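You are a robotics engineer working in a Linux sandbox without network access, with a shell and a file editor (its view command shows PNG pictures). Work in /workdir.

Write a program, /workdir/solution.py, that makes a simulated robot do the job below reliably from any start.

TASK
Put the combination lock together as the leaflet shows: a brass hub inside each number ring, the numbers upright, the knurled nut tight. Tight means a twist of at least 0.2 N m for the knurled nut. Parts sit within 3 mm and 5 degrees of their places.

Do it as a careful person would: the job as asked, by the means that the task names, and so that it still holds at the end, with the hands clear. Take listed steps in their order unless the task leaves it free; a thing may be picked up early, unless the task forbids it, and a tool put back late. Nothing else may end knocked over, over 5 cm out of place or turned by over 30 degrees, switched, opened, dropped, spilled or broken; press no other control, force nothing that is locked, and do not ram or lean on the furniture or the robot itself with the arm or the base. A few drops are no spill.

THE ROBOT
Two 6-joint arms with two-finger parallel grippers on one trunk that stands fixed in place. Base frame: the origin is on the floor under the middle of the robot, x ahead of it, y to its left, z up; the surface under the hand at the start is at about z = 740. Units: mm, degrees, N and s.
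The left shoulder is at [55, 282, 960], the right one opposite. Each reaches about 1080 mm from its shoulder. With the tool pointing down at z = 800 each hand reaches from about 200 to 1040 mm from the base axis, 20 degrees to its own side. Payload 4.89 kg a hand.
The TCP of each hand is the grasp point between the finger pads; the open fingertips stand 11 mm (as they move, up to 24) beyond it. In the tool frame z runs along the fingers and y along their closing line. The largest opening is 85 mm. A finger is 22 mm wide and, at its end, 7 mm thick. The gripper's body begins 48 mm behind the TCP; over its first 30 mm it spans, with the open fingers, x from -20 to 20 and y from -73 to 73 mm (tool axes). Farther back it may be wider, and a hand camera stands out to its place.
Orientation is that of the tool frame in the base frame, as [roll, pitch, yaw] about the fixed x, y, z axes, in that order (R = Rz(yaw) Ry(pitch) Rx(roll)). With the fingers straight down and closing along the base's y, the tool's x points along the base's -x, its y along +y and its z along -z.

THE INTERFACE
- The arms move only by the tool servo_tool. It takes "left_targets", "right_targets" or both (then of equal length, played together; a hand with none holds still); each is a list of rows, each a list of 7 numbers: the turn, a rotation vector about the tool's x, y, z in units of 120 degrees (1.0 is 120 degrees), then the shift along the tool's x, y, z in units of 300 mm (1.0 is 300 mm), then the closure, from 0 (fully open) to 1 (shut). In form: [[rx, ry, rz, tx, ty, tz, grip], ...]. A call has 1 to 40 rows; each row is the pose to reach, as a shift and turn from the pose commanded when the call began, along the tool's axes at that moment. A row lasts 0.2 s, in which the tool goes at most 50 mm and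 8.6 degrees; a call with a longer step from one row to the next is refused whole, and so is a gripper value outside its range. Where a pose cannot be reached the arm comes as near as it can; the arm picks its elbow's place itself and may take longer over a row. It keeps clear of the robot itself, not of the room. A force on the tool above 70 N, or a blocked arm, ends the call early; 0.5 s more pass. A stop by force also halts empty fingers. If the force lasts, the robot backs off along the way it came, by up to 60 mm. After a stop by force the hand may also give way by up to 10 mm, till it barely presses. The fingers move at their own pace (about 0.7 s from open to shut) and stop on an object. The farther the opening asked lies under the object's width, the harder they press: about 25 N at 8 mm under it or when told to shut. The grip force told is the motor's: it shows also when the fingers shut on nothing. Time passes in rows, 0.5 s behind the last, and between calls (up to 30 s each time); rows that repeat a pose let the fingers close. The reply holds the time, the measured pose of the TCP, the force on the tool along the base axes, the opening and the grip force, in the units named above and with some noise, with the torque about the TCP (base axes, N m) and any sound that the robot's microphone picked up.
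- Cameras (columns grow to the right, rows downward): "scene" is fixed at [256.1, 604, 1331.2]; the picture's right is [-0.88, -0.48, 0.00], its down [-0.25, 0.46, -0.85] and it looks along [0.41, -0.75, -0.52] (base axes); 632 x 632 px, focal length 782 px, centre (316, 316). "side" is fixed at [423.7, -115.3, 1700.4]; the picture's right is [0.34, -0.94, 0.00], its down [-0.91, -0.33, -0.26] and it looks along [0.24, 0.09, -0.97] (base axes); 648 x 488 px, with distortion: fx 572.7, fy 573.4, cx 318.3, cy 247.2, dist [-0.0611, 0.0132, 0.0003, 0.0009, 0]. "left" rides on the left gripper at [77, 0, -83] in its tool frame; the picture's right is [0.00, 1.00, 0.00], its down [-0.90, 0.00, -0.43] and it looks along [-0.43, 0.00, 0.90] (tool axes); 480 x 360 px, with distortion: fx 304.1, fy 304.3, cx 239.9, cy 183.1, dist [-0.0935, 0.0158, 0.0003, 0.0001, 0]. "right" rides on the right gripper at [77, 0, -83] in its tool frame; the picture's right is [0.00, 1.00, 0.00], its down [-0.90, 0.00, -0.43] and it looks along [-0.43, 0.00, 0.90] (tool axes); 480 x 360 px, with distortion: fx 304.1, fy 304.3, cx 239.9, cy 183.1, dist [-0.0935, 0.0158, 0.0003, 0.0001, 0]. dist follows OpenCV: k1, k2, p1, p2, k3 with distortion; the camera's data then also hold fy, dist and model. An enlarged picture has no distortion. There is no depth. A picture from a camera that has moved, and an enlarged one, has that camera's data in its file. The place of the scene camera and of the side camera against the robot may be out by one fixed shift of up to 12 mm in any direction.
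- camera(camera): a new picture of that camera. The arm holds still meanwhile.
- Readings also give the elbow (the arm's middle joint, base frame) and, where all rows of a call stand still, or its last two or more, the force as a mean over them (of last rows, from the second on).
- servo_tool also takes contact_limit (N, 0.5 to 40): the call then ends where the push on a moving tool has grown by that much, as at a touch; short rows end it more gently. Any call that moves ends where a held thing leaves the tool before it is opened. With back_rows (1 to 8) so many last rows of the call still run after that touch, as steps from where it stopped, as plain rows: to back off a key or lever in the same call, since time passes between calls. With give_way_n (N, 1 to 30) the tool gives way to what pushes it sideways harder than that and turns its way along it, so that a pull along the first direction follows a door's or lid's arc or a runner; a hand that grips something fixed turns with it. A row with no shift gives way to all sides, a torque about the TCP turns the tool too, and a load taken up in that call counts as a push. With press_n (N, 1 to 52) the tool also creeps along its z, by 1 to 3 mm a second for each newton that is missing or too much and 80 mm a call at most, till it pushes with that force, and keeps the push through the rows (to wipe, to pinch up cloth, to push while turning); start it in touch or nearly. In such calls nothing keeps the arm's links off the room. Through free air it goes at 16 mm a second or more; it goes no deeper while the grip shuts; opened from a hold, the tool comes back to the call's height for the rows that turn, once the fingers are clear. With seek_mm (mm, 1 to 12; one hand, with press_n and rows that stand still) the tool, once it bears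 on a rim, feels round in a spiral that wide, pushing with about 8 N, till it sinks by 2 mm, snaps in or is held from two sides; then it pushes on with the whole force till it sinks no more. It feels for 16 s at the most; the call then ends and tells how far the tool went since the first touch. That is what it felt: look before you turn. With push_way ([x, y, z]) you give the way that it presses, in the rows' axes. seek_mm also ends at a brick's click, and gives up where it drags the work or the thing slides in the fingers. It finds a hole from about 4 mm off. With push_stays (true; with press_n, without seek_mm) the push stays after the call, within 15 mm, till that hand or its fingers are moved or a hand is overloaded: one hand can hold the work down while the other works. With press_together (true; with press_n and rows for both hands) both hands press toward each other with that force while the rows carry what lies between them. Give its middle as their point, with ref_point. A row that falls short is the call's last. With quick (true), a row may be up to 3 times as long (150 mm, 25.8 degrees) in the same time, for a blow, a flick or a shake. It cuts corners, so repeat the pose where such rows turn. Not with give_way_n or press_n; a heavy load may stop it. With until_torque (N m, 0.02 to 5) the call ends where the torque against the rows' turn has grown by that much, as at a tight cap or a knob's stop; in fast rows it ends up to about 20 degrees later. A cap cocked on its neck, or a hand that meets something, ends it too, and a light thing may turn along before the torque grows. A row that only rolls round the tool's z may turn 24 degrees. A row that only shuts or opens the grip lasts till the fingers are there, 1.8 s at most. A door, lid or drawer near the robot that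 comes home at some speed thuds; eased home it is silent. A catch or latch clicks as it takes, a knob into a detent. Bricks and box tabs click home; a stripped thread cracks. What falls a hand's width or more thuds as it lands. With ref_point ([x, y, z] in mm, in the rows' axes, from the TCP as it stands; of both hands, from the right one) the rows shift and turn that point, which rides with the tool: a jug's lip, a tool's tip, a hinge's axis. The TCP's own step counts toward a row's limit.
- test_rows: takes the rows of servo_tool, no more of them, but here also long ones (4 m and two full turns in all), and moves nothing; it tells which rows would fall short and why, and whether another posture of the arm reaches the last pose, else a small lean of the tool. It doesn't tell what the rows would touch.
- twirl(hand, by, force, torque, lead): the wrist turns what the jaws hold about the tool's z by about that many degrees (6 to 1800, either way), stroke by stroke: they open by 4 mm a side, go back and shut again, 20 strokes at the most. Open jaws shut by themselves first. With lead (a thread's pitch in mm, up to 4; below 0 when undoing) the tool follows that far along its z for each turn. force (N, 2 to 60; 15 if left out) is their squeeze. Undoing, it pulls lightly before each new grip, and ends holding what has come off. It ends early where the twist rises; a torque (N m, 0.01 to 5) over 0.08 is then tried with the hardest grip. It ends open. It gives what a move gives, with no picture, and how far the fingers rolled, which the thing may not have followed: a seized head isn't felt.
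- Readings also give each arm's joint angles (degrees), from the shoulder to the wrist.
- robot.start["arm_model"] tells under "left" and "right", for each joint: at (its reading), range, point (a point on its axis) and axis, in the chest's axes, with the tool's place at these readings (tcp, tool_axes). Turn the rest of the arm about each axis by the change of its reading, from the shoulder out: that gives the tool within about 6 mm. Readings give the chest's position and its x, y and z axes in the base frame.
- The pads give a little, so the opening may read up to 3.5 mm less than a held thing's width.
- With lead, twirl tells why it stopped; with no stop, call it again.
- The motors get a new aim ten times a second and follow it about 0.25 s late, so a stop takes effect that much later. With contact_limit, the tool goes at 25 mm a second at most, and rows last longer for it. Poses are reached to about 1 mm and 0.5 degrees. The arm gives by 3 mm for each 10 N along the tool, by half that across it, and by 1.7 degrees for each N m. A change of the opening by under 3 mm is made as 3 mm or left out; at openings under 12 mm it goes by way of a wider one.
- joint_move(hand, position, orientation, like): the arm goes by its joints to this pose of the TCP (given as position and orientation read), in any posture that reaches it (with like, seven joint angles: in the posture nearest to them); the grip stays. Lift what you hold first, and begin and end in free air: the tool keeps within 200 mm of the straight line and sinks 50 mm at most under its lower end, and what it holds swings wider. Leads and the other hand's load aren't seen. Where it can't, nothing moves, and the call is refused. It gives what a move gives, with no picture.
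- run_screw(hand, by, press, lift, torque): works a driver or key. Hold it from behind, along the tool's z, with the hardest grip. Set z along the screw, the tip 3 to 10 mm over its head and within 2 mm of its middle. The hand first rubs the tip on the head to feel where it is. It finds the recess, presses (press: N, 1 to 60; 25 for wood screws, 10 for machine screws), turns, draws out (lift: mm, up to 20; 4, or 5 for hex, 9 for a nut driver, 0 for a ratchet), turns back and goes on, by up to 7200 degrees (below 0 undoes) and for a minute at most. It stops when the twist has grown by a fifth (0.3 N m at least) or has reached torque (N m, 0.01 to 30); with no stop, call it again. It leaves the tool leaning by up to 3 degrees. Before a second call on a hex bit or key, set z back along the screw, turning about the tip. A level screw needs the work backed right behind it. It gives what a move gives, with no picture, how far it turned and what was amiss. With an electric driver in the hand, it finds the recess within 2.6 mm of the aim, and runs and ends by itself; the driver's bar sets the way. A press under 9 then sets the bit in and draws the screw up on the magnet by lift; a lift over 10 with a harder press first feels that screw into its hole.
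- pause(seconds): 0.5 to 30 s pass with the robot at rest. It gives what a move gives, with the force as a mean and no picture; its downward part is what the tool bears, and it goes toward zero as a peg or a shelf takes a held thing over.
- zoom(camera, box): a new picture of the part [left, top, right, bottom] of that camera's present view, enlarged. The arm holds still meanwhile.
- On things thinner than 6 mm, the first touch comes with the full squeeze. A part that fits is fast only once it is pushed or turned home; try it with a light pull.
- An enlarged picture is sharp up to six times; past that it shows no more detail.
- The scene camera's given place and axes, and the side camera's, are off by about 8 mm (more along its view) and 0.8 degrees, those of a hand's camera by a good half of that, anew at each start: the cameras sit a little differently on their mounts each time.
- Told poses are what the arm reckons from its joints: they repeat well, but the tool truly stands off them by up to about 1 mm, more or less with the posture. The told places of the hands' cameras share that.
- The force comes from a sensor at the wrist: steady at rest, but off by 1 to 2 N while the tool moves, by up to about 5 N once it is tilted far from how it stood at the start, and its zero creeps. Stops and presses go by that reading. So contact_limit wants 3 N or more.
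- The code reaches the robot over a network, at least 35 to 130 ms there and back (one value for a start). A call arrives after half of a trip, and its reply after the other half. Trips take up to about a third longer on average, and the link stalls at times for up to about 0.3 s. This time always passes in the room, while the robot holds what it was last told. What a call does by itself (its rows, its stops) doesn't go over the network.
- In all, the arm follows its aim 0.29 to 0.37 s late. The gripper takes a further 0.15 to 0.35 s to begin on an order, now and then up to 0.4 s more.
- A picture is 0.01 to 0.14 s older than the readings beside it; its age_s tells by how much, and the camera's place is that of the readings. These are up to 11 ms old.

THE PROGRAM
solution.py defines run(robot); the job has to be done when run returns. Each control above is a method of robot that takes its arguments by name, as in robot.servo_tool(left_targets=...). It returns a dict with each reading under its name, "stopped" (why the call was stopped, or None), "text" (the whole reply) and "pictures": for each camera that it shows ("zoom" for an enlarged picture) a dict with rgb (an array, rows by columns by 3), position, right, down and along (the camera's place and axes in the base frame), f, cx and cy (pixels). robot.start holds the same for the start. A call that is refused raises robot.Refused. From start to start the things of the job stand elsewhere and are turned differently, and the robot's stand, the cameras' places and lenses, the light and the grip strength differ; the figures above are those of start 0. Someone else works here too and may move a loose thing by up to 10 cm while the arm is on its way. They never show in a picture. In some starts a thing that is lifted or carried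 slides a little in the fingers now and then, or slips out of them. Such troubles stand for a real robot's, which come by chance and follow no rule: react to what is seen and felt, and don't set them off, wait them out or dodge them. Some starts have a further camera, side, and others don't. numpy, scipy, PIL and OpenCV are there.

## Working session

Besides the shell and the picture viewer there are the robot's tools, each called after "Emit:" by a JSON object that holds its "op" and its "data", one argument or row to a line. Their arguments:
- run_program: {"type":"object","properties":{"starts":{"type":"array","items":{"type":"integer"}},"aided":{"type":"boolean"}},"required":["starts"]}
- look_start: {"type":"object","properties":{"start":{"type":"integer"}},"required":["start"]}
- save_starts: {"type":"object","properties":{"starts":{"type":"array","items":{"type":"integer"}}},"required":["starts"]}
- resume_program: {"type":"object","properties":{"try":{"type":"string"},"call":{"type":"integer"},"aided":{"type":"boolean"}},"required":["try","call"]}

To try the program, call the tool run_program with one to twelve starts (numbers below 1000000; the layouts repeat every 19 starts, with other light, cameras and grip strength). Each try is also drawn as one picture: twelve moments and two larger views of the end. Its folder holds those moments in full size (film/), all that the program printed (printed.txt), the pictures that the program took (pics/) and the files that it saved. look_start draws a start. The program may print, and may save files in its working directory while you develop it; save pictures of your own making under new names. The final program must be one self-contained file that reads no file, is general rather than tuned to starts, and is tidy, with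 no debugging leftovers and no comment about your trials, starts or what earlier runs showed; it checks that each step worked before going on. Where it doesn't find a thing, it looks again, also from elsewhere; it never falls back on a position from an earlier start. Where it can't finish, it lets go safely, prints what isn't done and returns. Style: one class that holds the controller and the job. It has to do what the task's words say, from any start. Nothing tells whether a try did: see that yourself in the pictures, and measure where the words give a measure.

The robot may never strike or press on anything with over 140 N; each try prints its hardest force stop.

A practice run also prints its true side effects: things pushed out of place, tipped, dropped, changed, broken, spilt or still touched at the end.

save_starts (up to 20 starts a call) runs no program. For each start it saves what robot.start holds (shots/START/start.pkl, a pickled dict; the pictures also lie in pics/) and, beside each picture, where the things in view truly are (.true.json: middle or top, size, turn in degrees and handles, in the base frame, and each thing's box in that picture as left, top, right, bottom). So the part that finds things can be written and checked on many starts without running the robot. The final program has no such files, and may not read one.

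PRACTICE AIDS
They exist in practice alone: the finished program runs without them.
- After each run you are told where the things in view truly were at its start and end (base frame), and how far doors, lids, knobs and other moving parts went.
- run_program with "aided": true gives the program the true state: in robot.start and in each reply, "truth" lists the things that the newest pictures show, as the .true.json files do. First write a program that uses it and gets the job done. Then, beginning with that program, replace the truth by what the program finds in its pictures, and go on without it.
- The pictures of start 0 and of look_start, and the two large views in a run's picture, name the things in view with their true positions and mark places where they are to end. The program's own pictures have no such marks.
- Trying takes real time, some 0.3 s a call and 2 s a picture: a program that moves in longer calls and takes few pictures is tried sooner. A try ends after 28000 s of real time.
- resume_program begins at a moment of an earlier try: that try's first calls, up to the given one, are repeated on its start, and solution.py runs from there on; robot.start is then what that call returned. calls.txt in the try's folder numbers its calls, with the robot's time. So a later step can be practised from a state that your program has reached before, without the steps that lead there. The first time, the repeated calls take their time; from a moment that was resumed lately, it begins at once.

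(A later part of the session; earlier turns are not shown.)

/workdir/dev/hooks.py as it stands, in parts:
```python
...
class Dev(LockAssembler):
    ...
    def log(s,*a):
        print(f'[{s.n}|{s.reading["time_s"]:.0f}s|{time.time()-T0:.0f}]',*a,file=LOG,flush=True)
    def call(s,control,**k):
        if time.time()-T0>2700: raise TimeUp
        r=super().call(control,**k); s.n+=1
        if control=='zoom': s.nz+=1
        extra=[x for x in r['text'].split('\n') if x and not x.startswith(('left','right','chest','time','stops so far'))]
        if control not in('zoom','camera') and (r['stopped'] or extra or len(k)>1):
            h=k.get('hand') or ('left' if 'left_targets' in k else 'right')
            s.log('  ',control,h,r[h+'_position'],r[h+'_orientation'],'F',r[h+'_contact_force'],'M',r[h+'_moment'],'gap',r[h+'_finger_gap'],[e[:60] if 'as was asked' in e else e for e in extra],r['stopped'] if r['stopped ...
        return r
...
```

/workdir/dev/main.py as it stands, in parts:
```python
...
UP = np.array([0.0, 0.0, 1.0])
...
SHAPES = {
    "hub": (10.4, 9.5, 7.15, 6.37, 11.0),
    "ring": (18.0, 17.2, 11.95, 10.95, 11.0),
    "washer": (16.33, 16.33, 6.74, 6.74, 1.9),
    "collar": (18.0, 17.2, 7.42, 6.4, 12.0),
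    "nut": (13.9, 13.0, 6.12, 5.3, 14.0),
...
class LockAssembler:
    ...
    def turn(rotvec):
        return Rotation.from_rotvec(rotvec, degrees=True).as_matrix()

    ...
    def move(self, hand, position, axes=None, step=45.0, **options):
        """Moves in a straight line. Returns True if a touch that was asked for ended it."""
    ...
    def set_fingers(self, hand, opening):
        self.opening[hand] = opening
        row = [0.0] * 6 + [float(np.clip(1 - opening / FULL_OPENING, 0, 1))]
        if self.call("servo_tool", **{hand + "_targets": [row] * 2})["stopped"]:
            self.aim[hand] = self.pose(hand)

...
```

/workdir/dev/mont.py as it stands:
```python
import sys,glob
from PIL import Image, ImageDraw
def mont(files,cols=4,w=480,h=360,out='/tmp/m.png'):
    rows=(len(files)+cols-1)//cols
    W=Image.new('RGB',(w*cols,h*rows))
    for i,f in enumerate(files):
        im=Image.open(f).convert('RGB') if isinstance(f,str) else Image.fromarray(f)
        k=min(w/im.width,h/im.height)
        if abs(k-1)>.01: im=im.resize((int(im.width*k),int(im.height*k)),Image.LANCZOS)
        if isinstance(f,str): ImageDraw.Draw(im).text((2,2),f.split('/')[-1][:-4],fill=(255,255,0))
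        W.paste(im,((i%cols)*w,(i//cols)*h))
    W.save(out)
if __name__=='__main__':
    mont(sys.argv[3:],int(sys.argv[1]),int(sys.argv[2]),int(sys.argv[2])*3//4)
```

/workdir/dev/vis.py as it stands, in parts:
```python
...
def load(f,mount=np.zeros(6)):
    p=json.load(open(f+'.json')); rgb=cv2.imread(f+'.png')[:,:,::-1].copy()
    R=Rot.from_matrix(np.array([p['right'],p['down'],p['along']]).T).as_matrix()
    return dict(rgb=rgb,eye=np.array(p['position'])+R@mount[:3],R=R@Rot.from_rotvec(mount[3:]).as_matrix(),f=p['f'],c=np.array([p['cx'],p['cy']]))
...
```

View /tmp/m.png

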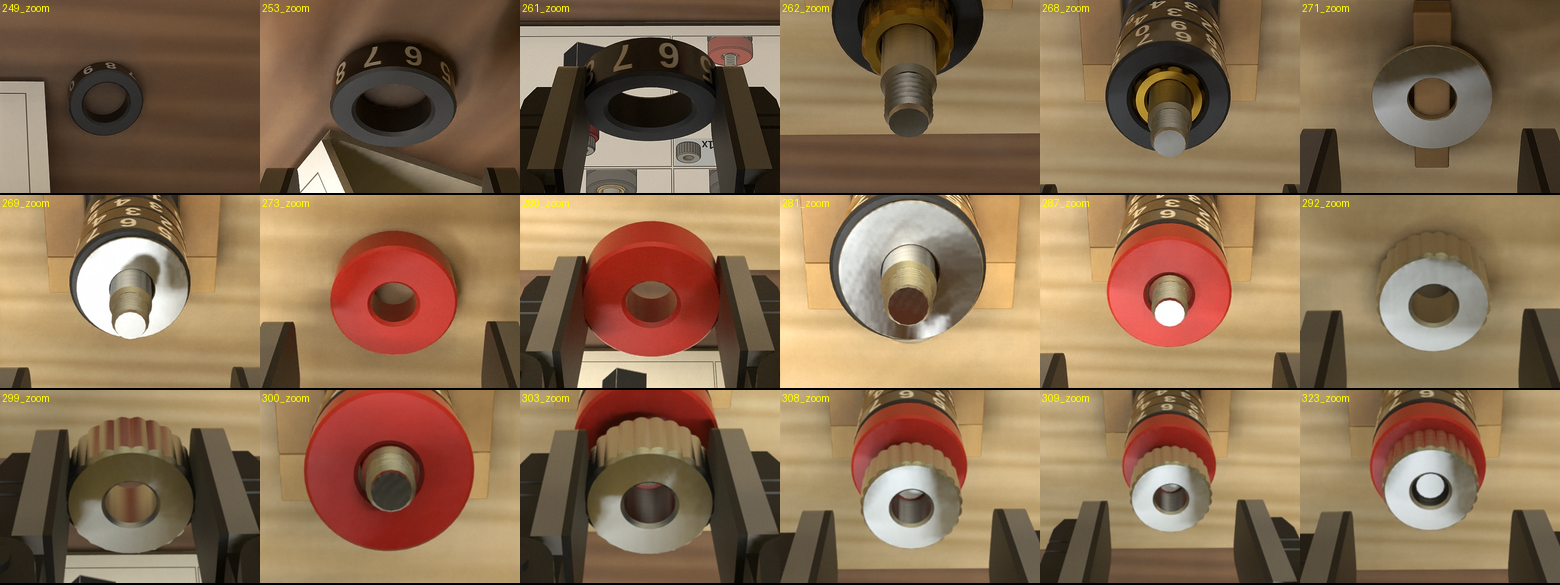

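Emit:
{"op": "run_program", "data": {
  "starts": [4211,8093,15551,27182,31415,58321,64007,123457,246810,499979,618033,999331]
}}

```text
start 4211: the program ran to its end; ended at 695 s after 302 calls; force stops 0; side effects: none; picture: runs/022_start4211/film.png
truly, at the start (base frame, mm): brass hub middle [615.0, -69.0, 754.0], turned 1.0 degrees; number ring middle [781.0, 109.0, 751.0], turned -169.0 degrees; brass hub middle [682.0, 91.0, 754.0], turned -7.0 degrees; number ring middle [638.0, 44.0, 754.0], turned -12.0 degrees; brass hub middle [759.0, -126.0, 754.0], turned -51.0 degrees; number ring middle [750.0, -2.0, 754.0], turned 163.0 degrees; brass hub middle [792.0, -55.0, 745.0], turned 42.0 degrees; number ring middle [795.0, 207.0, 745.0], turned 163.0 degrees; thrust washer middle [570.0, 55.0, 759.0], turned -90.0 degrees; end collar middle [496.0, -229.0, 746.0], turned 163.0 degrees; knurled nut middle [455.0, -88.0, 747.0], turned 179.0 degrees; lock barrel middle [665.0, -20.0, 808.0], turned -90.0 degrees; lock board middle [650.0, -20.0, 757.0], turned -90.0 degrees; yellow t-shirt middle [723.0, -471.0, 772.0], its own corners (two of the hem, then the upper outer ends) [[644.0, -475.0, 741.0], [716.0, -467.0, 741.0], [772.0, -569.0, 741.0], [668.0, -394.0, 741.0]], the middle of its top edge [807.0, -493.0, 745.0], 20% lying open
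truly, at the end (base frame, mm): brass hub middle [650.0, -20.0, 837.0], turned 90.0 degrees; number ring middle [650.0, -20.0, 826.0], turned -167.0 degrees; brass hub middle [650.0, -20.0, 804.0], turned -6.0 degrees; number ring middle [650.0, -21.0, 837.0], turned -81.0 degrees; brass hub middle [650.0, -20.0, 815.0], turned -51.0 degrees; number ring middle [650.0, -20.0, 815.0], turned 174.0 degrees; brass hub middle [650.0, -20.0, 826.0], turned 38.0 degrees; number ring middle [650.0, -20.0, 804.0], turned 163.0 degrees; thrust washer middle [650.0, -20.0, 844.0], turned -90.0 degrees; end collar middle [650.0, -20.0, 851.0], turned 163.0 degrees; knurled nut middle [650.0, -20.0, 864.0], turned 147.0 degrees; yellow t-shirt middle [723.0, -471.0, 772.0], its own corners (two of the hem, then the upper outer ends) [[644.0, -475.0, 741.0], [716.0, -467.0, 741.0], [772.0, -569.0, 741.0], [668.0, -394.0, 741.0]], the middle of its top edge [807.0, -493.0, 745.0], 20% lying open; new gear middle [590.0, -750.0, 767.0], turned -90.0 degrees
Trouble: the hub is no longer where it was.
The lock is put together and the nut is tight.

start 8093: the program ran to its end; ended at 617 s after 268 calls; force stops 0; side effects: none; picture: runs/022_start8093/film.png
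truly, at the start (base frame, mm): brass hub middle [614.0, 151.0, 754.0], turned -106.0 degrees; number ring middle [670.0, 89.0, 754.0], turned 166.0 degrees; brass hub middle [747.0, -48.0, 754.0], turned -5.0 degrees; number ring middle [767.0, 76.0, 754.0], turned -62.0 degrees; brass hub middle [804.0, -163.0, 745.0], turned -65.0 degrees; number ring middle [681.0, 188.0, 754.0], turned 75.0 degrees; brass hub middle [719.0, -154.0, 754.0], turned -161.0 degrees; number ring middle [777.0, 213.0, 752.0], turned 83.0 degrees; thrust washer middle [570.0, 105.0, 759.0], turned -90.0 degrees; end collar middle [551.0, -226.0, 755.0], turned 37.0 degrees; knurled nut middle [484.0, -96.0, 747.0], turned 39.0 degrees; lock barrel middle [665.0, 30.0, 808.0], turned -90.0 degrees; lock board middle [650.0, 30.0, 757.0], turned -90.0 degrees; lock leaflet middle [937.0, 51.0, 873.0], turned -90.0 degrees; yellow t-shirt middle [723.0, -421.0, 772.0], its own corners (two of the hem, then the upper outer ends) [[644.0, -425.0, 741.0], [716.0, -417.0, 741.0], [772.0, -519.0, 741.0], [668.0, -344.0, 741.0]], the middle of its top edge [807.0, -443.0, 745.0], 20% lying open
truly, at the end (base frame, mm): brass hub middle [650.0, 30.0, 804.0], turned -112.0 degrees; number ring middle [650.0, 30.0, 826.0], turned 65.0 degrees; brass hub middle [650.0, 30.0, 826.0], turned -4.0 degrees; number ring middle [650.0, 30.0, 815.0], turned -66.0 degrees; brass hub middle [650.0, 30.0, 837.0], turned -65.0 degrees; number ring middle [650.0, 30.0, 804.0], turned 63.0 degrees; brass hub middle [650.0, 30.0, 815.0], turned -156.0 degrees; number ring middle [650.0, 30.0, 837.0], turned 84.0 degrees; thrust washer middle [650.0, 30.0, 844.0], turned -89.0 degrees; end collar middle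 [650.0, 29.0, 851.0], turned 38.0 degrees; knurled nut middle [650.0, 30.0, 864.0], turned 8.0 degrees; new gear middle [590.0, -700.0, 767.0], turned -90.0 degrees; yellow t-shirt middle [723.0, -421.0, 772.0], its own corners (two of the hem, then the upper outer ends) [[644.0, -425.0, 741.0], [716.0, -417.0, 741.0], [772.0, -519.0, 741.0], [668.0, -344.0, 741.0]], the middle of its top edge [807.0, -443.0, 745.0], 20% lying open
The lock is put together and the nut is tight.

start 15551: the program ran to its end; ended at 668 s after 302 calls; force stops 0; side effects: none; picture: runs/022_start15551/film.png
truly, at the start (base frame, mm): brass hub middle [708.0, 15.0, 754.0], turned -72.0 degrees; number ring middle [570.0, -8.0, 754.0], turned 84.0 degrees; brass hub middle [666.0, 25.0, 754.0], turned 64.0 degrees; number ring middle [718.0, 123.0, 754.0], turned -116.0 degrees; brass hub middle [727.0, 183.0, 750.0], turned 114.0 degrees; number ring middle [695.0, 276.0, 754.0], turned 167.0 degrees; brass hub middle [610.0, 218.0, 754.0], turned 58.0 degrees; number ring middle [594.0, 305.0, 754.0], turned 98.0 degrees; thrust washer middle [520.0, 155.0, 759.0], turned -90.0 degrees; end collar middle [374.0, 20.0, 746.0], turned -146.0 degrees; knurled nut middle [517.0, -4.0, 756.0], turned 73.0 degrees; yellow t-shirt middle [673.0, -371.0, 772.0], its own corners (two of the hem, then the upper outer ends) [[594.0, -375.0, 741.0], [666.0, -367.0, 741.0], [722.0, -469.0, 741.0], [618.0, -294.0, 741.0]], the middle of its top edge [757.0, -393.0, 745.0], 20% lying open; lock barrel middle [615.0, 80.0, 808.0], turned -90.0 degrees; lock board middle [600.0, 80.0, 757.0], turned -90.0 degrees; lock leaflet middle [867.0, 164.0, 873.0], turned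 -91.0 degrees
truly, at the end (base frame, mm): brass hub middle [600.0, 80.0, 826.0], turned -68.0 degrees; number ring middle [598.0, 80.0, 837.0], turned 65.0 degrees; brass hub middle [600.0, 80.0, 815.0], turned 65.0 degrees; number ring middle [600.0, 79.0, 804.0], turned -113.0 degrees; brass hub middle [600.0, 80.0, 837.0], turned 110.0 degrees; number ring middle [599.0, 80.0, 826.0], turned 165.0 degrees; brass hub middle [600.0, 80.0, 804.0], turned 65.0 degrees; number ring middle [599.0, 80.0, 815.0], turned 97.0 degrees; thrust washer middle [600.0, 80.0, 844.0], turned -91.0 degrees; end collar middle [600.0, 80.0, 851.0], turned -147.0 degrees; knurled nut middle [600.0, 80.0, 864.0], turned 32.0 degrees; new gear middle [540.0, -650.0, 767.0], turned -90.0 degrees; yellow t-shirt middle [673.0, -371.0, 772.0], its own corners (two of the hem, then the upper outer ends) [[594.0, -375.0, 741.0], [666.0, -367.0, 741.0], [722.0, -469.0, 741.0], [618.0, -294.0, 741.0]], the middle of its top edge [757.0, -393.0, 745.0], 20% lying open; scrap tray middle [680.0, -610.0, 752.0], turned -90.0 degrees
Trouble: the hub is no longer where it was.
The lock is put together and the nut is tight.

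start 27182: the program ran to its end; ended at 664 s after 284 calls; force stops 0; side effects: none; picture: runs/022_start27182/film.png
truly, at the start (base frame, mm): brass hub middle [615.0, -69.0, 754.0], turned 1.0 degrees; number ring middle [781.0, 109.0, 751.0], turned -169.0 degrees; brass hub middle [682.0, 91.0, 754.0], turned -7.0 degrees; number ring middle [638.0, 44.0, 754.0], turned -12.0 degrees; brass hub middle [759.0, -126.0, 754.0], turned -51.0 degrees; number ring middle [750.0, -2.0, 754.0], turned 163.0 degrees; brass hub middle [792.0, -55.0, 745.0], turned 42.0 degrees; number ring middle [795.0, 207.0, 745.0], turned 163.0 degrees; thrust washer middle [570.0, 55.0, 759.0], turned -90.0 degrees; end collar middle [496.0, -229.0, 746.0], turned 163.0 degrees; knurled nut middle [455.0, -88.0, 747.0], turned 179.0 degrees; lock barrel middle [665.0, -20.0, 808.0], turned -90.0 degrees; lock board middle [650.0, -20.0, 757.0], turned -90.0 degrees; yellow t-shirt middle [723.0, -471.0, 772.0], its own corners (two of the hem, then the upper outer ends) [[644.0, -475.0, 741.0], [716.0, -467.0, 741.0], [772.0, -569.0, 741.0], [668.0, -394.0, 741.0]], the middle of its top edge [807.0, -493.0, 745.0], 20% lying open
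truly, at the end (base frame, mm): brass hub middle [650.0, -20.0, 837.0], turned 102.0 degrees; number ring middle [651.0, -20.0, 826.0], turned -170.0 degrees; brass hub middle [650.0, -20.0, 804.0], turned -9.0 degrees; number ring middle [650.0, -20.0, 837.0], turned -84.0 degrees; brass hub middle [650.0, -20.0, 826.0], turned -52.0 degrees; number ring middle [651.0, -21.0, 815.0], turned 171.0 degrees; brass hub middle [650.0, -20.0, 815.0], turned 40.0 degrees; number ring middle [651.0, -21.0, 804.0], turned 161.0 degrees; thrust washer middle [651.0, -20.0, 844.0], turned -92.0 degrees; end collar middle [650.0, -21.0, 851.0], turned 160.0 degrees; knurled nut middle [650.0, -20.0, 864.0], turned 149.0 degrees; yellow t-shirt middle [723.0, -471.0, 772.0], its own corners (two of the hem, then the upper outer ends) [[644.0, -475.0, 741.0], [716.0, -467.0, 741.0], [772.0, -569.0, 741.0], [668.0, -394.0, 741.0]], the middle of its top edge [807.0, -493.0, 745.0], 20% lying open; new gear middle [590.0, -750.0, 767.0], turned -90.0 degrees
The lock is put together and the nut is tight.

start 31415: the program ran to its end; ended at 607 s after 266 calls; force stops 0; side effects: none; picture: runs/022_start31415/film.png
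truly, at the start (base frame, mm): brass hub middle [723.0, 97.0, 754.0], turned 118.0 degrees; number ring middle [778.0, 199.0, 751.0], turned -22.0 degrees; brass hub middle [803.0, -136.0, 745.0], turned 157.0 degrees; number ring middle [680.0, -55.0, 754.0], turned 88.0 degrees; brass hub middle [702.0, 195.0, 754.0], turned 131.0 degrees; number ring middle [761.0, -43.0, 754.0], turned 49.0 degrees; brass hub middle [639.0, -122.0, 754.0], turned -34.0 degrees; number ring middle [613.0, 205.0, 754.0], turned -149.0 degrees; thrust washer middle [570.0, 105.0, 759.0], turned -90.0 degrees; end collar middle [458.0, 50.0, 746.0], turned -55.0 degrees; knurled nut middle [562.0, -224.0, 756.0], turned -164.0 degrees; yellow t-shirt middle [723.0, -420.0, 772.0], its own corners (two of the hem, then the upper outer ends) [[644.0, -425.0, 741.0], [716.0, -416.0, 741.0], [772.0, -519.0, 741.0], [668.0, -344.0, 741.0]], the middle of its top edge [807.0, -443.0, 745.0], 20% lying open; lock barrel middle [665.0, 30.0, 808.0], turned -90.0 degrees; lock board middle [650.0, 30.0, 757.0], turned -90.0 degrees; lock leaflet middle [934.0, 30.0, 873.0], turned -90.0 degrees
truly, at the end (base frame, mm): brass hub middle [650.0, 30.0, 804.0], turned 112.0 degrees; number ring middle [650.0, 30.0, 837.0], turned -23.0 degrees; brass hub middle [650.0, 30.0, 837.0], turned 157.0 degrees; number ring middle [649.0, 30.0, 826.0], turned 108.0 degrees; brass hub middle [650.0, 30.0, 815.0], turned 130.0 degrees; number ring middle [650.0, 31.0, 815.0], turned 49.0 degrees; brass hub middle [650.0, 30.0, 826.0], turned -33.0 degrees; number ring middle [649.0, 31.0, 804.0], turned -151.0 degrees; thrust washer middle [650.0, 30.0, 844.0], turned -90.0 degrees; end collar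 middle [650.0, 30.0, 851.0], turned -55.0 degrees; knurled nut middle [650.0, 30.0, 864.0], turned 159.0 degrees; new gear middle [590.0, -700.0, 767.0], turned -90.0 degrees; yellow t-shirt middle [723.0, -420.0, 772.0], its own corners (two of the hem, then the upper outer ends) [[644.0, -425.0, 741.0], [716.0, -416.0, 741.0], [772.0, -519.0, 741.0], [668.0, -344.0, 741.0]], the middle of its top edge [807.0, -443.0, 745.0], 20% lying open
The lock is put together and the nut is tight.

start 58321: the program ran to its end; ended at 916 s after 410 calls; force stops 0; side effects: none; picture: runs/022_start58321/film.png
truly, at the start (base frame, mm): brass hub middle [573.0, 155.0, 754.0], turned -85.0 degrees; number ring middle [561.0, 263.0, 754.0], turned -44.0 degrees; brass hub middle [700.0, -128.0, 754.0], turned 13.0 degrees; number ring middle [696.0, -15.0, 754.0], turned -174.0 degrees; brass hub middle [627.0, -93.0, 754.0], turned 89.0 degrees; number ring middle [747.0, 201.0, 745.0], turned -87.0 degrees; brass hub middle [614.0, -141.0, 754.0], turned 152.0 degrees; number ring middle [725.0, 144.0, 753.0], turned 81.0 degrees; thrust washer middle [520.0, 155.0, 759.0], turned -90.0 degrees; end collar middle [425.0, 107.0, 746.0], turned 99.0 degrees; knurled nut middle [474.0, -138.0, 753.0], turned 68.0 degrees; lock barrel middle [615.0, 80.0, 808.0], turned -90.0 degrees; yellow t-shirt middle [673.0, -371.0, 772.0], its own corners (two of the hem, then the upper outer ends) [[594.0, -375.0, 741.0], [666.0, -367.0, 741.0], [722.0, -469.0, 741.0], [618.0, -294.0, 741.0]], the middle of its top edge [757.0, -393.0, 745.0], 20% lying open; lock board middle [600.0, 80.0, 757.0], turned -90.0 degrees; lock leaflet middle [886.0, 62.0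, 873.0], turned -90.0 degrees; scrap tray middle [680.0, -610.0, 752.0], turned -90.0 degrees
truly, at the end (base frame, mm): brass hub middle [600.0, 80.0, 815.0], turned -69.0 degrees; number ring middle [600.0, 80.0, 804.0], turned -45.0 degrees; brass hub middle [600.0, 80.0, 837.0], turned 64.0 degrees; number ring middle [600.0, 80.0, 826.0], turned -176.0 degrees; brass hub middle [600.0, 80.0, 826.0], turned 65.0 degrees; number ring middle [601.0, 80.0, 815.0], turned -99.0 degrees; brass hub middle [600.0, 80.0, 804.0], turned 156.0 degrees; number ring middle [600.0, 80.0, 837.0], turned 79.0 degrees; thrust washer middle [600.0, 80.0, 844.0], turned -93.0 degrees; end collar middle [600.0, 80.0, 851.0], turned 103.0 degrees; knurled nut middle [600.0, 80.0, 864.0], turned 38.0 degrees; new gear middle [540.0, -650.0, 767.0], turned -90.0 degrees; yellow t-shirt middle [673.0, -371.0, 772.0], its own corners (two of the hem, then the upper outer ends) [[594.0, -375.0, 741.0], [666.0, -367.0, 741.0], [722.0, -469.0, 741.0], [618.0, -294.0, 741.0]], the middle of its top edge [757.0, -393.0, 745.0], 20% lying open; scrap tray middle [680.0, -610.0, 752.0], turned -90.0 degrees
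Trouble: stopped in row 4 (right hand): the held thing left the tool; the commanded pose is now the measured one.
Trouble: stopped in row 7 (right hand): the held thing left the tool; the commanded pose is now the measured one.
Trouble: stopped in row 5 (right hand): the held thing left the tool; the commanded pose is now the measured one.
Trouble: the washer lay too flat to be gripped and was slid to the board's edge.
The lock is put together and the nut is tight.

start 64007: the program ran to its end; ended at 585 s after 260 calls; force stops 0; side effects: none; picture: runs/022_start64007/film.png
truly, at the start (base frame, mm): brass hub middle [763.0, -34.0, 754.0], turned -50.0 degrees; number ring middle [676.0, 192.0, 754.0], turned -166.0 degrees; brass hub middle [724.0, 14.0, 754.0], turned 93.0 degrees; number ring middle [798.0, 215.0, 745.0], turned 60.0 degrees; brass hub middle [683.0, 71.0, 754.0], turned -126.0 degrees; number ring middle [743.0, 79.0, 754.0], turned -117.0 degrees; brass hub middle [650.0, -94.0, 754.0], turned -65.0 degrees; number ring middle [713.0, 318.0, 754.0], turned 32.0 degrees; thrust washer middle [570.0, 205.0, 759.0], turned -90.0 degrees; end collar middle [447.0, 66.0, 746.0], turned -132.0 degrees; knurled nut middle [558.0, 280.0, 756.0], turned 120.0 degrees; yellow t-shirt middle [723.0, -320.0, 772.0], its own corners (two of the hem, then the upper outer ends) [[644.0, -325.0, 741.0], [716.0, -316.0, 741.0], [772.0, -419.0, 741.0], [668.0, -244.0, 741.0]], the middle of its top edge [807.0, -343.0, 745.0], 20% lying open; lock barrel middle [664.0, 130.0, 808.0], turned -90.0 degrees; lock board middle [650.0, 130.0, 757.0], turned -90.0 degrees
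truly, at the end (base frame, mm): brass hub middle [650.0, 130.0, 826.0], turned -51.0 degrees; number ring middle [650.0, 131.0, 837.0], turned 91.0 degrees; brass hub middle [650.0, 131.0, 815.0], turned 92.0 degrees; number ring middle [650.0, 130.0, 815.0], turned 60.0 degrees; brass hub middle [650.0, 131.0, 837.0], turned 154.0 degrees; number ring middle [650.0, 131.0, 826.0], turned -114.0 degrees; brass hub middle [650.0, 130.0, 804.0], turned -67.0 degrees; number ring middle [651.0, 130.0, 804.0], turned 30.0 degrees; thrust washer middle [650.0, 130.0, 844.0], turned -92.0 degrees; end collar middle [650.0, 130.0, 851.0], turned -134.0 degrees; knurled nut middle [650.0, 130.0, 864.0], turned 85.0 degrees; new gear middle [590.0, -600.0, 767.0], turned -90.0 degrees; yellow t-shirt middle [723.0, -320.0, 772.0], its own corners (two of the hem, then the upper outer ends) [[644.0, -325.0, 741.0], [716.0, -316.0, 741.0], [772.0, -419.0, 741.0], [668.0, -244.0, 741.0]], the middle of its top edge [807.0, -343.0, 745.0], 20% lying open; scrap tray middle [730.0, -560.0, 752.0], turned -90.0 degrees
The lock is put together and the nut is tight.

start 123457: the program ran to its end; ended at 590 s after 267 calls; force stops 0; side effects: none; picture: runs/022_start123457/film.png
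truly, at the start (base frame, mm): brass hub middle [780.0, 184.0, 749.0], turned -74.0 degrees; number ring middle [622.0, 60.0, 754.0], turned -21.0 degrees; brass hub middle [731.0, 60.0, 754.0], turned 9.0 degrees; number ring middle [691.0, 218.0, 754.0], turned -155.0 degrees; brass hub middle [756.0, -99.0, 754.0], turned -126.0 degrees; number ring middle [727.0, 281.0, 754.0], turned 45.0 degrees; brass hub middle [792.0, 109.0, 745.0], turned -16.0 degrees; number ring middle [633.0, 358.0, 754.0], turned 2.0 degrees; thrust washer middle [570.0, 205.0, 759.0], turned -90.0 degrees; end collar middle [517.0, 83.0, 751.0], turned 16.0 degrees; knurled nut middle [476.0, 187.0, 747.0], turned -73.0 degrees; lock barrel middle [665.0, 130.0, 808.0], turned -90.0 degrees; yellow t-shirt middle [723.0, -321.0, 772.0], its own corners (two of the hem, then the upper outer ends) [[644.0, -325.0, 741.0], [716.0, -317.0, 741.0], [772.0, -419.0, 741.0], [668.0, -244.0, 741.0]], the middle of its top edge [807.0, -343.0, 745.0], 20% lying open; lock board middle [650.0, 130.0, 757.0], turned -90.0 degrees
truly, at the end (base frame, mm): brass hub middle [650.0, 130.0, 837.0], turned -69.0 degrees; number ring middle [650.0, 129.0, 837.0], turned -81.0 degrees; brass hub middle [650.0, 130.0, 815.0], turned 9.0 degrees; number ring middle [650.0, 130.0, 804.0], turned -158.0 degrees; brass hub middle [650.0, 130.0, 826.0], turned -129.0 degrees; number ring middle [650.0, 129.0, 826.0], turned 43.0 degrees; brass hub middle [650.0, 130.0, 804.0], turned -21.0 degrees; number ring middle [649.0, 129.0, 815.0], turned 1.0 degrees; thrust washer middle [650.0, 130.0, 844.0], turned -91.0 degrees; end collar middle [649.0, 130.0, 851.0], turned 15.0 degrees; knurled nut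 middle [650.0, 130.0, 864.0], turned -99.0 degrees; new gear middle [590.0, -600.0, 767.0], turned -90.0 degrees; yellow t-shirt middle [723.0, -321.0, 772.0], its own corners (two of the hem, then the upper outer ends) [[644.0, -325.0, 741.0], [716.0, -317.0, 741.0], [772.0, -419.0, 741.0], [668.0, -244.0, 741.0]], the middle of its top edge [807.0, -343.0, 745.0], 20% lying open; scrap tray middle [730.0, -560.0, 752.0], turned -90.0 degrees
The lock is put together and the nut is tight.

start 246810: the program ran to its end; ended at 645 s after 278 calls; force stops 0; side effects: none; picture: runs/022_start246810/film.png
truly, at the start (base frame, mm): brass hub middle [805.0, -19.0, 745.0], turned -74.0 degrees; number ring middle [645.0, 185.0, 754.0], turned -41.0 degrees; brass hub middle [702.0, -71.0, 754.0], turned -19.0 degrees; number ring middle [685.0, 79.0, 754.0], turned -57.0 degrees; brass hub middle [808.0, 51.0, 745.0], turned -92.0 degrees; number ring middle [794.0, -137.0, 745.0], turned 99.0 degrees; brass hub middle [712.0, -157.0, 754.0], turned -31.0 degrees; number ring middle [782.0, 167.0, 751.0], turned 147.0 degrees; thrust washer middle [570.0, 55.0, 759.0], turned -90.0 degrees; end collar middle [558.0, 151.0, 755.0], turned -2.0 degrees; knurled nut middle [448.0, -92.0, 747.0], turned -149.0 degrees; lock barrel middle [665.0, -20.0, 808.0], turned -90.0 degrees; lock board middle [650.0, -20.0, 757.0], turned -90.0 degrees
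truly, at the end (base frame, mm): brass hub middle [650.0, -20.0, 815.0], turned -70.0 degrees; number ring middle [651.0, -20.0, 804.0], turned -42.0 degrees; brass hub middle [650.0, -20.0, 837.0], turned -12.0 degrees; number ring middle [650.0, -21.0, 815.0], turned -58.0 degrees; brass hub middle [650.0, -20.0, 804.0], turned -93.0 degrees; number ring middle [649.0, -20.0, 826.0], turned 99.0 degrees; brass hub middle [650.0, -20.0, 826.0], turned -30.0 degrees; number ring middle [649.0, -20.0, 837.0], turned 148.0 degrees; thrust washer middle [650.0, -20.0, 844.0], turned -93.0 degrees; end collar middle [650.0, -20.0, 851.0], turned -5.0 degrees; knurled nut middle [650.0, -20.0, 864.0], turned -175.0 degrees; yellow t-shirt middle [723.0, -471.0, 772.0], its own corners (two of the hem, then the upper outer ends) [[644.0, -475.0, 741.0], [716.0, -467.0, 741.0], [772.0, -569.0, 741.0], [668.0, -394.0, 741.0]], the middle of its top edge [807.0, -493.0, 745.0], 20% lying open; new gear middle [590.0, -750.0, 767.0], turned -90.0 degrees
The lock is put together and the nut is tight.

start 499979: the program ran to its end; ended at 710 s after 316 calls; force stops 0; side effects: none; picture: runs/022_start499979/film.png
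truly, at the start (base frame, mm): brass hub middle [602.0, -142.0, 754.0], turned -31.0 degrees; number ring middle [707.0, 201.0, 754.0], turned -99.0 degrees; brass hub middle [728.0, -196.0, 750.0], turned 64.0 degrees; number ring middle [687.0, 52.0, 754.0], turned 39.0 degrees; brass hub middle [709.0, -16.0, 754.0], turned -10.0 degrees; number ring middle [626.0, 109.0, 754.0], turned -3.0 degrees; brass hub middle [623.0, -186.0, 754.0], turned -132.0 degrees; number ring middle [733.0, 129.0, 750.0], turned -143.0 degrees; thrust washer middle [520.0, 105.0, 759.0], turned -90.0 degrees; end collar middle [538.0, 224.0, 755.0], turned -147.0 degrees; knurled nut middle [536.0, -38.0, 756.0], turned -116.0 degrees; lock barrel middle [615.0, 30.0, 808.0], turned -90.0 degrees; lock board middle [600.0, 30.0, 757.0], turned -90.0 degrees; lock leaflet middle [875.0, 78.0, 873.0], turned -90.0 degrees; yellow t-shirt middle [673.0, -420.0, 772.0], its own corners (two of the hem, then the upper outer ends) [[594.0, -425.0, 741.0], [666.0, -416.0, 741.0], [722.0, -519.0, 741.0], [618.0, -344.0, 741.0]], the middle of its top edge [757.0, -443.0, 745.0], 20% lying open
truly, at the end (base frame, mm): brass hub middle [600.0, 31.0, 815.0], turned -23.0 degrees; number ring middle [600.0, 31.0, 804.0], turned -100.0 degrees; brass hub middle [600.0, 31.0, 837.0], turned 66.0 degrees; number ring middle [599.0, 31.0, 815.0], turned 50.0 degrees; brass hub middle [600.0, 31.0, 804.0], turned -11.0 degrees; number ring middle [599.0, 31.0, 826.0], turned -32.0 degrees; brass hub middle [600.0, 31.0, 826.0], turned -132.0 degrees; number ring middle [599.0, 30.0, 837.0], turned -143.0 degrees; thrust washer middle [600.0, 31.0, 844.0], turned -91.0 degrees; end collar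 middle [600.0, 31.0, 851.0], turned -147.0 degrees; knurled nut middle [600.0, 30.0, 864.0], turned -136.0 degrees; yellow t-shirt middle [673.0, -420.0, 772.0], its own corners (two of the hem, then the upper outer ends) [[594.0, -425.0, 741.0], [666.0, -416.0, 741.0], [722.0, -519.0, 741.0], [618.0, -344.0, 741.0]], the middle of its top edge [757.0, -443.0, 745.0], 20% lying open; new gear middle [540.0, -700.0, 767.0], turned -90.0 degrees; scrap tray middle [680.0, -660.0, 752.0], turned -90.0 degrees
Trouble: the hub is no longer where it was.
The lock is put together and the nut is tight.

start 618033: the program ran to its end; ended at 638 s after 275 calls; force stops 0; side effects: none; picture: runs/022_start618033/film.png
truly, at the start (base frame, mm): brass hub middle [684.0, 125.0, 754.0], turned -60.0 degrees; number ring middle [568.0, -93.0, 754.0], turned 1.0 degrees; brass hub middle [659.0, -85.0, 754.0], turned 55.0 degrees; number ring middle [749.0, 133.0, 745.0], turned -61.0 degrees; brass hub middle [747.0, 71.0, 745.0], turned -61.0 degrees; number ring middle [646.0, 67.0, 754.0], turned 10.0 degrees; brass hub middle [680.0, 1.0, 754.0], turned -136.0 degrees; number ring middle [737.0, -25.0, 750.0], turned -141.0 degrees; thrust washer middle [520.0, 55.0, 759.0], turned -90.0 degrees; end collar middle [526.0, 206.0, 755.0], turned 147.0 degrees; knurled nut middle [544.0, -164.0, 756.0], turned -45.0 degrees; yellow t-shirt middle [673.0, -470.0, 772.0], its own corners (two of the hem, then the upper outer ends) [[594.0, -475.0, 741.0], [666.0, -466.0, 741.0], [722.0, -569.0, 741.0], [619.0, -394.0, 741.0]], the middle of its top edge [757.0, -493.0, 745.0], 20% lying open; lock barrel middle [615.0, -20.0, 808.0], turned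 -90.0 degrees; lock board middle [600.0, -20.0, 757.0], turned -90.0 degrees
truly, at the end (base frame, mm): brass hub middle [600.0, -20.0, 804.0], turned -67.0 degrees; number ring middle [600.0, -20.0, 826.0], turned -41.0 degrees; brass hub middle [600.0, -20.0, 826.0], turned 55.0 degrees; number ring middle [600.0, -20.0, 815.0], turned -63.0 degrees; brass hub middle [600.0, -20.0, 815.0], turned -69.0 degrees; number ring middle [601.0, -20.0, 804.0], turned 9.0 degrees; brass hub middle [600.0, -20.0, 837.0], turned -126.0 degrees; number ring middle [601.0, -20.0, 837.0], turned -144.0 degrees; thrust washer middle [601.0, -20.0, 844.0], turned -91.0 degrees; end collar middle [600.0, -20.0, 851.0], turned 146.0 degrees; knurled nut middle [600.0, -20.0, 864.0], turned -68.0 degrees; yellow t-shirt middle [673.0, -470.0, 772.0], its own corners (two of the hem, then the upper outer ends) [[594.0, -475.0, 741.0], [666.0, -466.0, 741.0], [722.0, -569.0, 741.0], [619.0, -394.0, 741.0]], the middle of its top edge [757.0, -493.0, 745.0], 20% lying open; new gear middle [540.0, -750.0, 767.0], turned -90.0 degrees
The lock is put together and the nut is tight.

start 999331: the program ran to its end; ended at 639 s after 287 calls; force stops 0; side effects: none; picture: runs/022_start999331/film.png
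truly, at the start (base frame, mm): brass hub middle [900.0, -5.0, 745.0], turned 9.0 degrees; number ring middle [737.0, 129.0, 754.0], turned 87.0 degrees; brass hub middle [879.0, -81.0, 750.0], turned 38.0 degrees; number ring middle [822.0, 137.0, 754.0], turned -100.0 degrees; brass hub middle [823.0, 71.0, 754.0], turned 18.0 degrees; number ring middle [790.0, -33.0, 754.0], turned -57.0 degrees; brass hub middle [867.0, -152.0, 754.0], turned 30.0 degrees; number ring middle [711.0, 226.0, 754.0], turned 133.0 degrees; thrust washer middle [670.0, 105.0, 759.0], turned -90.0 degrees; end collar middle [565.0, -152.0, 746.0], turned 102.0 degrees; knurled nut middle [527.0, -52.0, 747.0], turned -46.0 degrees; yellow t-shirt middle [823.0, -420.0, 772.0], its own corners (two of the hem, then the upper outer ends) [[744.0, -425.0, 741.0], [816.0, -416.0, 741.0], [872.0, -519.0, 741.0], [768.0, -343.0, 741.0]], the middle of its top edge [907.0, -443.0, 745.0], 20% lying open; lock barrel middle [765.0, 30.0, 808.0], turned -90.0 degrees; lock board middle [750.0, 30.0, 757.0], turned -90.0 degrees
truly, at the end (base frame, mm): brass hub middle [750.0, 30.0, 826.0], turned 9.0 degrees; number ring middle [751.0, 31.0, 804.0], turned 86.0 degrees; brass hub middle [750.0, 30.0, 837.0], turned 24.0 degrees; number ring middle [749.0, 30.0, 815.0], turned -100.0 degrees; brass hub middle [750.0, 30.0, 804.0], turned 23.0 degrees; number ring middle [749.0, 31.0, 837.0], turned -27.0 degrees; brass hub middle [750.0, 30.0, 815.0], turned 23.0 degrees; number ring middle [749.0, 30.0, 826.0], turned 132.0 degrees; thrust washer middle [750.0, 30.0, 844.0], turned -91.0 degrees; end collar middle [750.0, 31.0, 851.0], turned 101.0 degrees; knurled nut middle [750.0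, 30.0, 864.0], turned -78.0 degrees
The lock is put together and the nut is tight.
```

```bash
cd /workdir; cat > dev/zl.py <<'E'
import sys,glob,json,numpy as np
d=sys.argv[1]
js=sorted(glob.glob(d+'/pics/*_zoom.json'))
T=[l.split() for l in open(d+'/calls.txt') if l.split()[-1]=='zoom']
for j,t in zip(js,T):
    m=json.load(open(j)); print(j.split('/')[-1][:3],t[0],t[1],np.round(m['position']).astype(int).tolist(),int(m['f']),end=' | ')
E
python dev/zl.py runs/022_start58321 | cut -c1200-7000; echo; grep -v -E 'servo_tool$|zoom$' runs/022_start58321/calls.txt | head
```

```text
 [375, -61, 1177] 1712 | 087 67 142.9 [397, -140, 1006] 1191 | 090 69 151.7 [600, -60, 1178] 523 | 091 70 151.8 [601, -60, 1177] 1769 | 092 71 153.1 [600, -60, 1178] 1674 | 093 72 154.1 [600, -60, 1177] 1717 | 094 73 154.9 [600, -60, 1177] 1767 | 098 76 160.2 [537, -143, 890] 1310 | 106 83 171.0 [555, 79, 993] 1233 | 107 84 171.4 [555, 79, 993] 1211 | 114 90 182.1 [523, 79, 1003] 1307 | 119 94 191.1 [487, 264, 890] 979 | 127 101 201.6 [554, 80, 994] 879 | 128 102 202.1 [554, 80, 994] 1245 | 135 108 213.1 [527, 80, 1006] 1341 | 139 112 221.7 [550, -94, 889] 1314 | 150 121 238.6 [600, 220, 1178] 530 | 152 123 240.7 [376, 220, 1177] 528 | 153 124 240.9 [376, 220, 1177] 1783 | 154 125 246.2 [376, 220, 1177] 1796 | 158 128 256.0 [375, -61, 1177] 522 | 159 129 256.1 [375, -61, 1177] 1727 | 161 131 263.9 [601, -61, 1178] 522 | 162 132 264.1 [601, -61, 1177] 1704 | 166 135 269.4 [622, -130, 890] 1313 | 175 143 284.2 [601, 220, 1178] 530 | 177 145 286.4 [375, 221, 1178] 529 | 178 146 286.5 [375, 221, 1178] 1783 | 182 149 297.1 [375, -61, 1177] 521 | 183 150 297.2 [375, -61, 1177] 1809 | 184 151 302.4 [375, -61, 1176] 1727 | 186 153 310.1 [515, -94, 1010] 1191 | 190 156 319.0 [565, -165, 990] 1408 | 195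 161 328.6 [504, 182, 892] 1357 | 203 168 339.1 [556, 81, 995] 1282 | 204 169 339.5 [556, 81, 995] 1258 | 210 175 350.0 [526, 81, 1005] 1274 | 214 178 354.9 [674, 188, 882] 977 | 221 185 365.7 [556, 81, 994] 879 | 222 186 366.1 [556, 81, 994] 1249 | 229 192 376.5 [526, 81, 1005] 1273 | 232 195 380.6 [557, 14, 891] 1356 | 239 202 390.8 [557, 80, 995] 1278 | 240 203 391.2 [557, 80, 995] 1260 | 247 209 400.9 [526, 81, 1005] 1213 | 250 212 405.1 [620, -16, 889] 986 | 257 219 415.3 [556, 80, 993] 877 | 258 220 415.8 [556, 80, 994] 1244 | 265 226 425.4 [526, 81, 1005] 1209 | 269 230 434.1 [546, -211, 811] 1141 | 282 242 456.6 [515, -101, 1007] 1191 | 285 245 465.3 [539, -46, 990] 1413 | 290 249 471.4 [610, -101, 919] 1320 | 294 253 479.4 [466, -100, 810] 1147 | 306 264 498.5 [601, 220, 1177] 529 | 308 266 500.8 [376, 220, 1178] 530 | 309 267 500.9 [376, 220, 1178] 1783 | 310 268 506.8 [376, 220, 1178] 1798 | 313 271 516.8 [375, -62, 1177] 522 | 314 272 516.9 [375, -62, 1177] 1793 | 315 273 523.7 [375, -62, 1177] 1725 | 318 275 531.4 [420, -85, 1008] 1189 | 321 278 535.5 [420, -85, 890] 1309 | 328 285 546.1 [555, 80, 993] 1229 | 329 286 546.6 [555, 80, 993] 1208 | 336 292 555.6 [523, 78, 1002] 1113 | 340 296 564.8 [680, 147, 905] 994 | 347 303 575.0 [535, 79, 976] 879 | 348 304 575.4 [535, 79, 976] 1170 | 355 310 585.3 [526, 80, 1005] 1148 | 358 313 589.3 [446, 156, 893] 1038 | 365 320 599.5 [558, 79, 990] 942 | 366 321 599.8 [558, 79, 990] 1215 | 372 327 607.9 [556, 83, 988] 927 | 382 336 623.3 [516, -20, 1010] 1224 | 385 339 632.4 [518, -21, 889] 1062 | 396 349 660.8 [399, -21, 1004] 1219 | 399 352 665.4 [406, -10, 895] 1084 | 403 356 671.5 [379, -14, 870] 1049 | 411 363 682.4 [577, 80, 1007] 961 | 412 364 682.7 [577, 80, 1007] 1330 | 418 370 691.8 [526, 81, 1006] 1112 | 421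 373 696.1 [351, 108, 880] 971 | 428 380 706.9 [556, 81, 994] 873 | 429 381 707.3 [556, 81, 994] 1250 | 435 387 716.2 [526, 80, 1006] 1071 | 440 391 724.1 [349, -138, 811] 984 | 447 398 735.8 [555, 79, 992] 1010 | 448 399 736.2 [555, 79, 992] 1209 | 451 402 739.4 [524, 79, 974] 1012 | 460 409 911.6 [524, 78, 1003] 964 | 

403 805.8 s twirl
404 869.9 s twirl
405 907.1 s twirl
```

```bash
cd /workdir/runs/022_start58321/pics; python /workdir/dev/mont.py 6 260 139_zoom.png 166_zoom.png 186_zoom.png 190_zoom.png 269_zoom.png 282_zoom.png 290_zoom.png 294_zoom.png 318_zoom.png 321_zoom.png 358_zoom.png 365_zoom.png 366_zoom.png 372_zoom.png 382_zoom.png 385_zoom.png 396_zoom.png 399_zoom.png 403_zoom.png 411_zoom.png 412_zoom.png 418_zoom.png; sed -n 318,338p ../calls.txt | tr '\n' ';'
```

```text
318 598.3 s servo_tool;319 599.4 s servo_tool;320 599.5 s zoom;321 599.8 s zoom;322 601.4 s servo_tool;323 604.0 s servo_tool;324 605.3 s servo_tool;325 606.5 s servo_tool;326 607.6 s servo_tool;327 607.9 s zoom;328 609.8 s servo_tool;329 611.5 s servo_tool;330 613.6 s servo_tool;331 616.7 s servo_tool;332 617.8 s servo_tool;333 619.4 s servo_tool;334 621.5 s servo_tool;335 623.2 s servo_tool;336 623.3 s zoom;337 630.2 s servo_tool;338 632.3 s servo_tool;
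```

View /tmp/m.png

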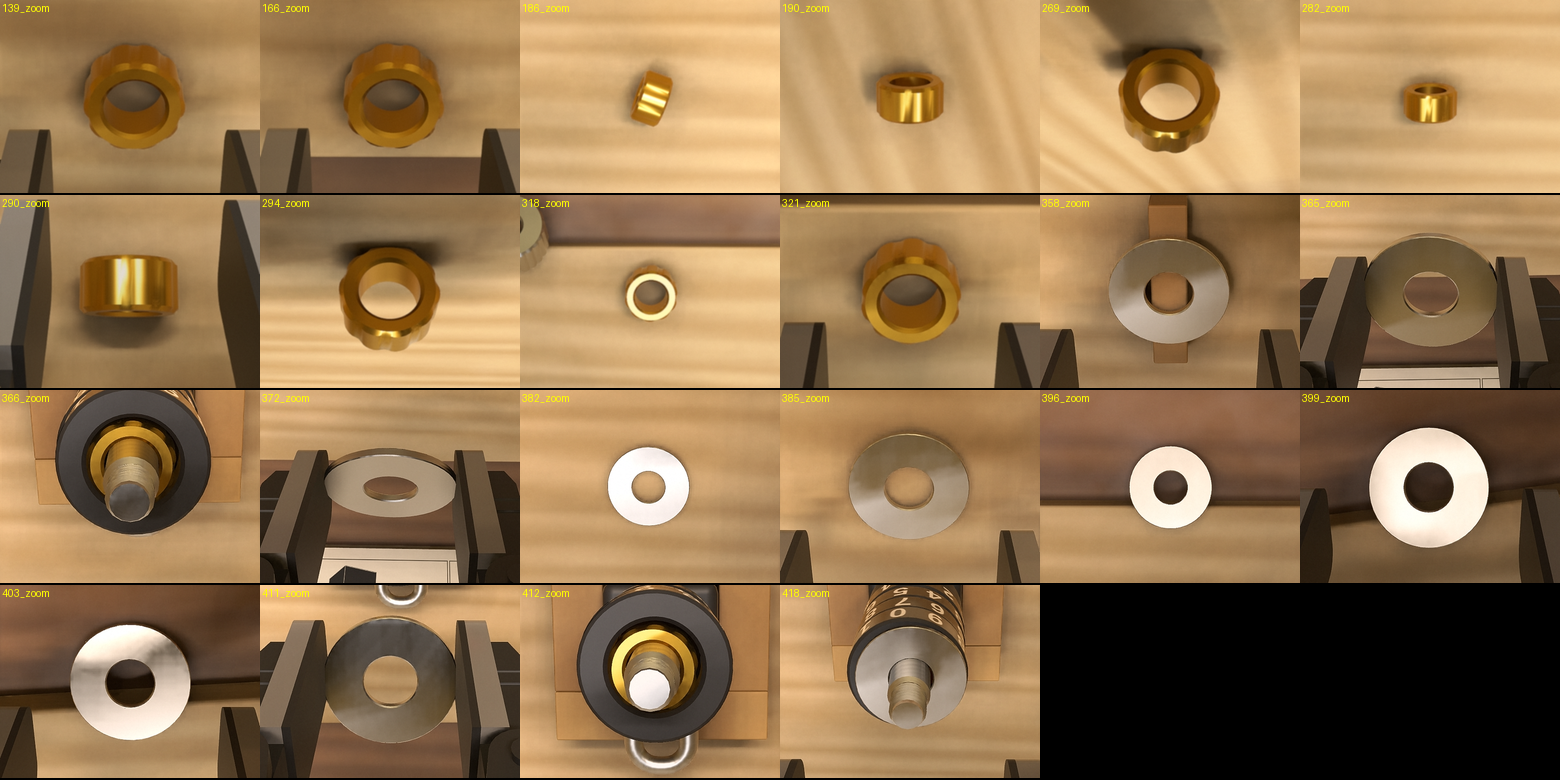

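```bash
cd /workdir; cat > dev/toss.py <<'E'

class Faulty(Dev):
    def __init__(s,robot):
        super().__init__(robot)
        s.rng=np.random.default_rng(int(1000*abs(robot.start['left_position'][0]+7*robot.start['right_position'][1]))+SEED); s.tossed=set()
    def thread_on(s):
        h=s.held
        if s.done not in s.tossed and s.done in TOSS:
            s.tossed.add(s.done); p,R=s.aim[h.hand]
            s.move(h.hand,p-s.rng.uniform(0,50)*UP,R@s.turn([*s.rng.uniform(-7,7,2),0]))
            s.log('FAULT toss',h.kind,(s.aim[h.hand][0]+s.aim[h.hand][1]@h.centre))
            s.set_fingers(h.hand,2*SHAPES[h.kind][0]+8); s.set_fingers(h.hand,10); raise RuntimeError('injected')
        return super().thread_on()
SEED=1; TOSS=set(range(11))
E
sed -i 's/time.time()-T0>2700/time.time()-T0>4300/' dev/hooks.py
cat dev/main.py dev/hooks.py dev/toss.py > solution.py; python -c "import solution"; rm -rf __pycache__
```

```text
(no output)
```

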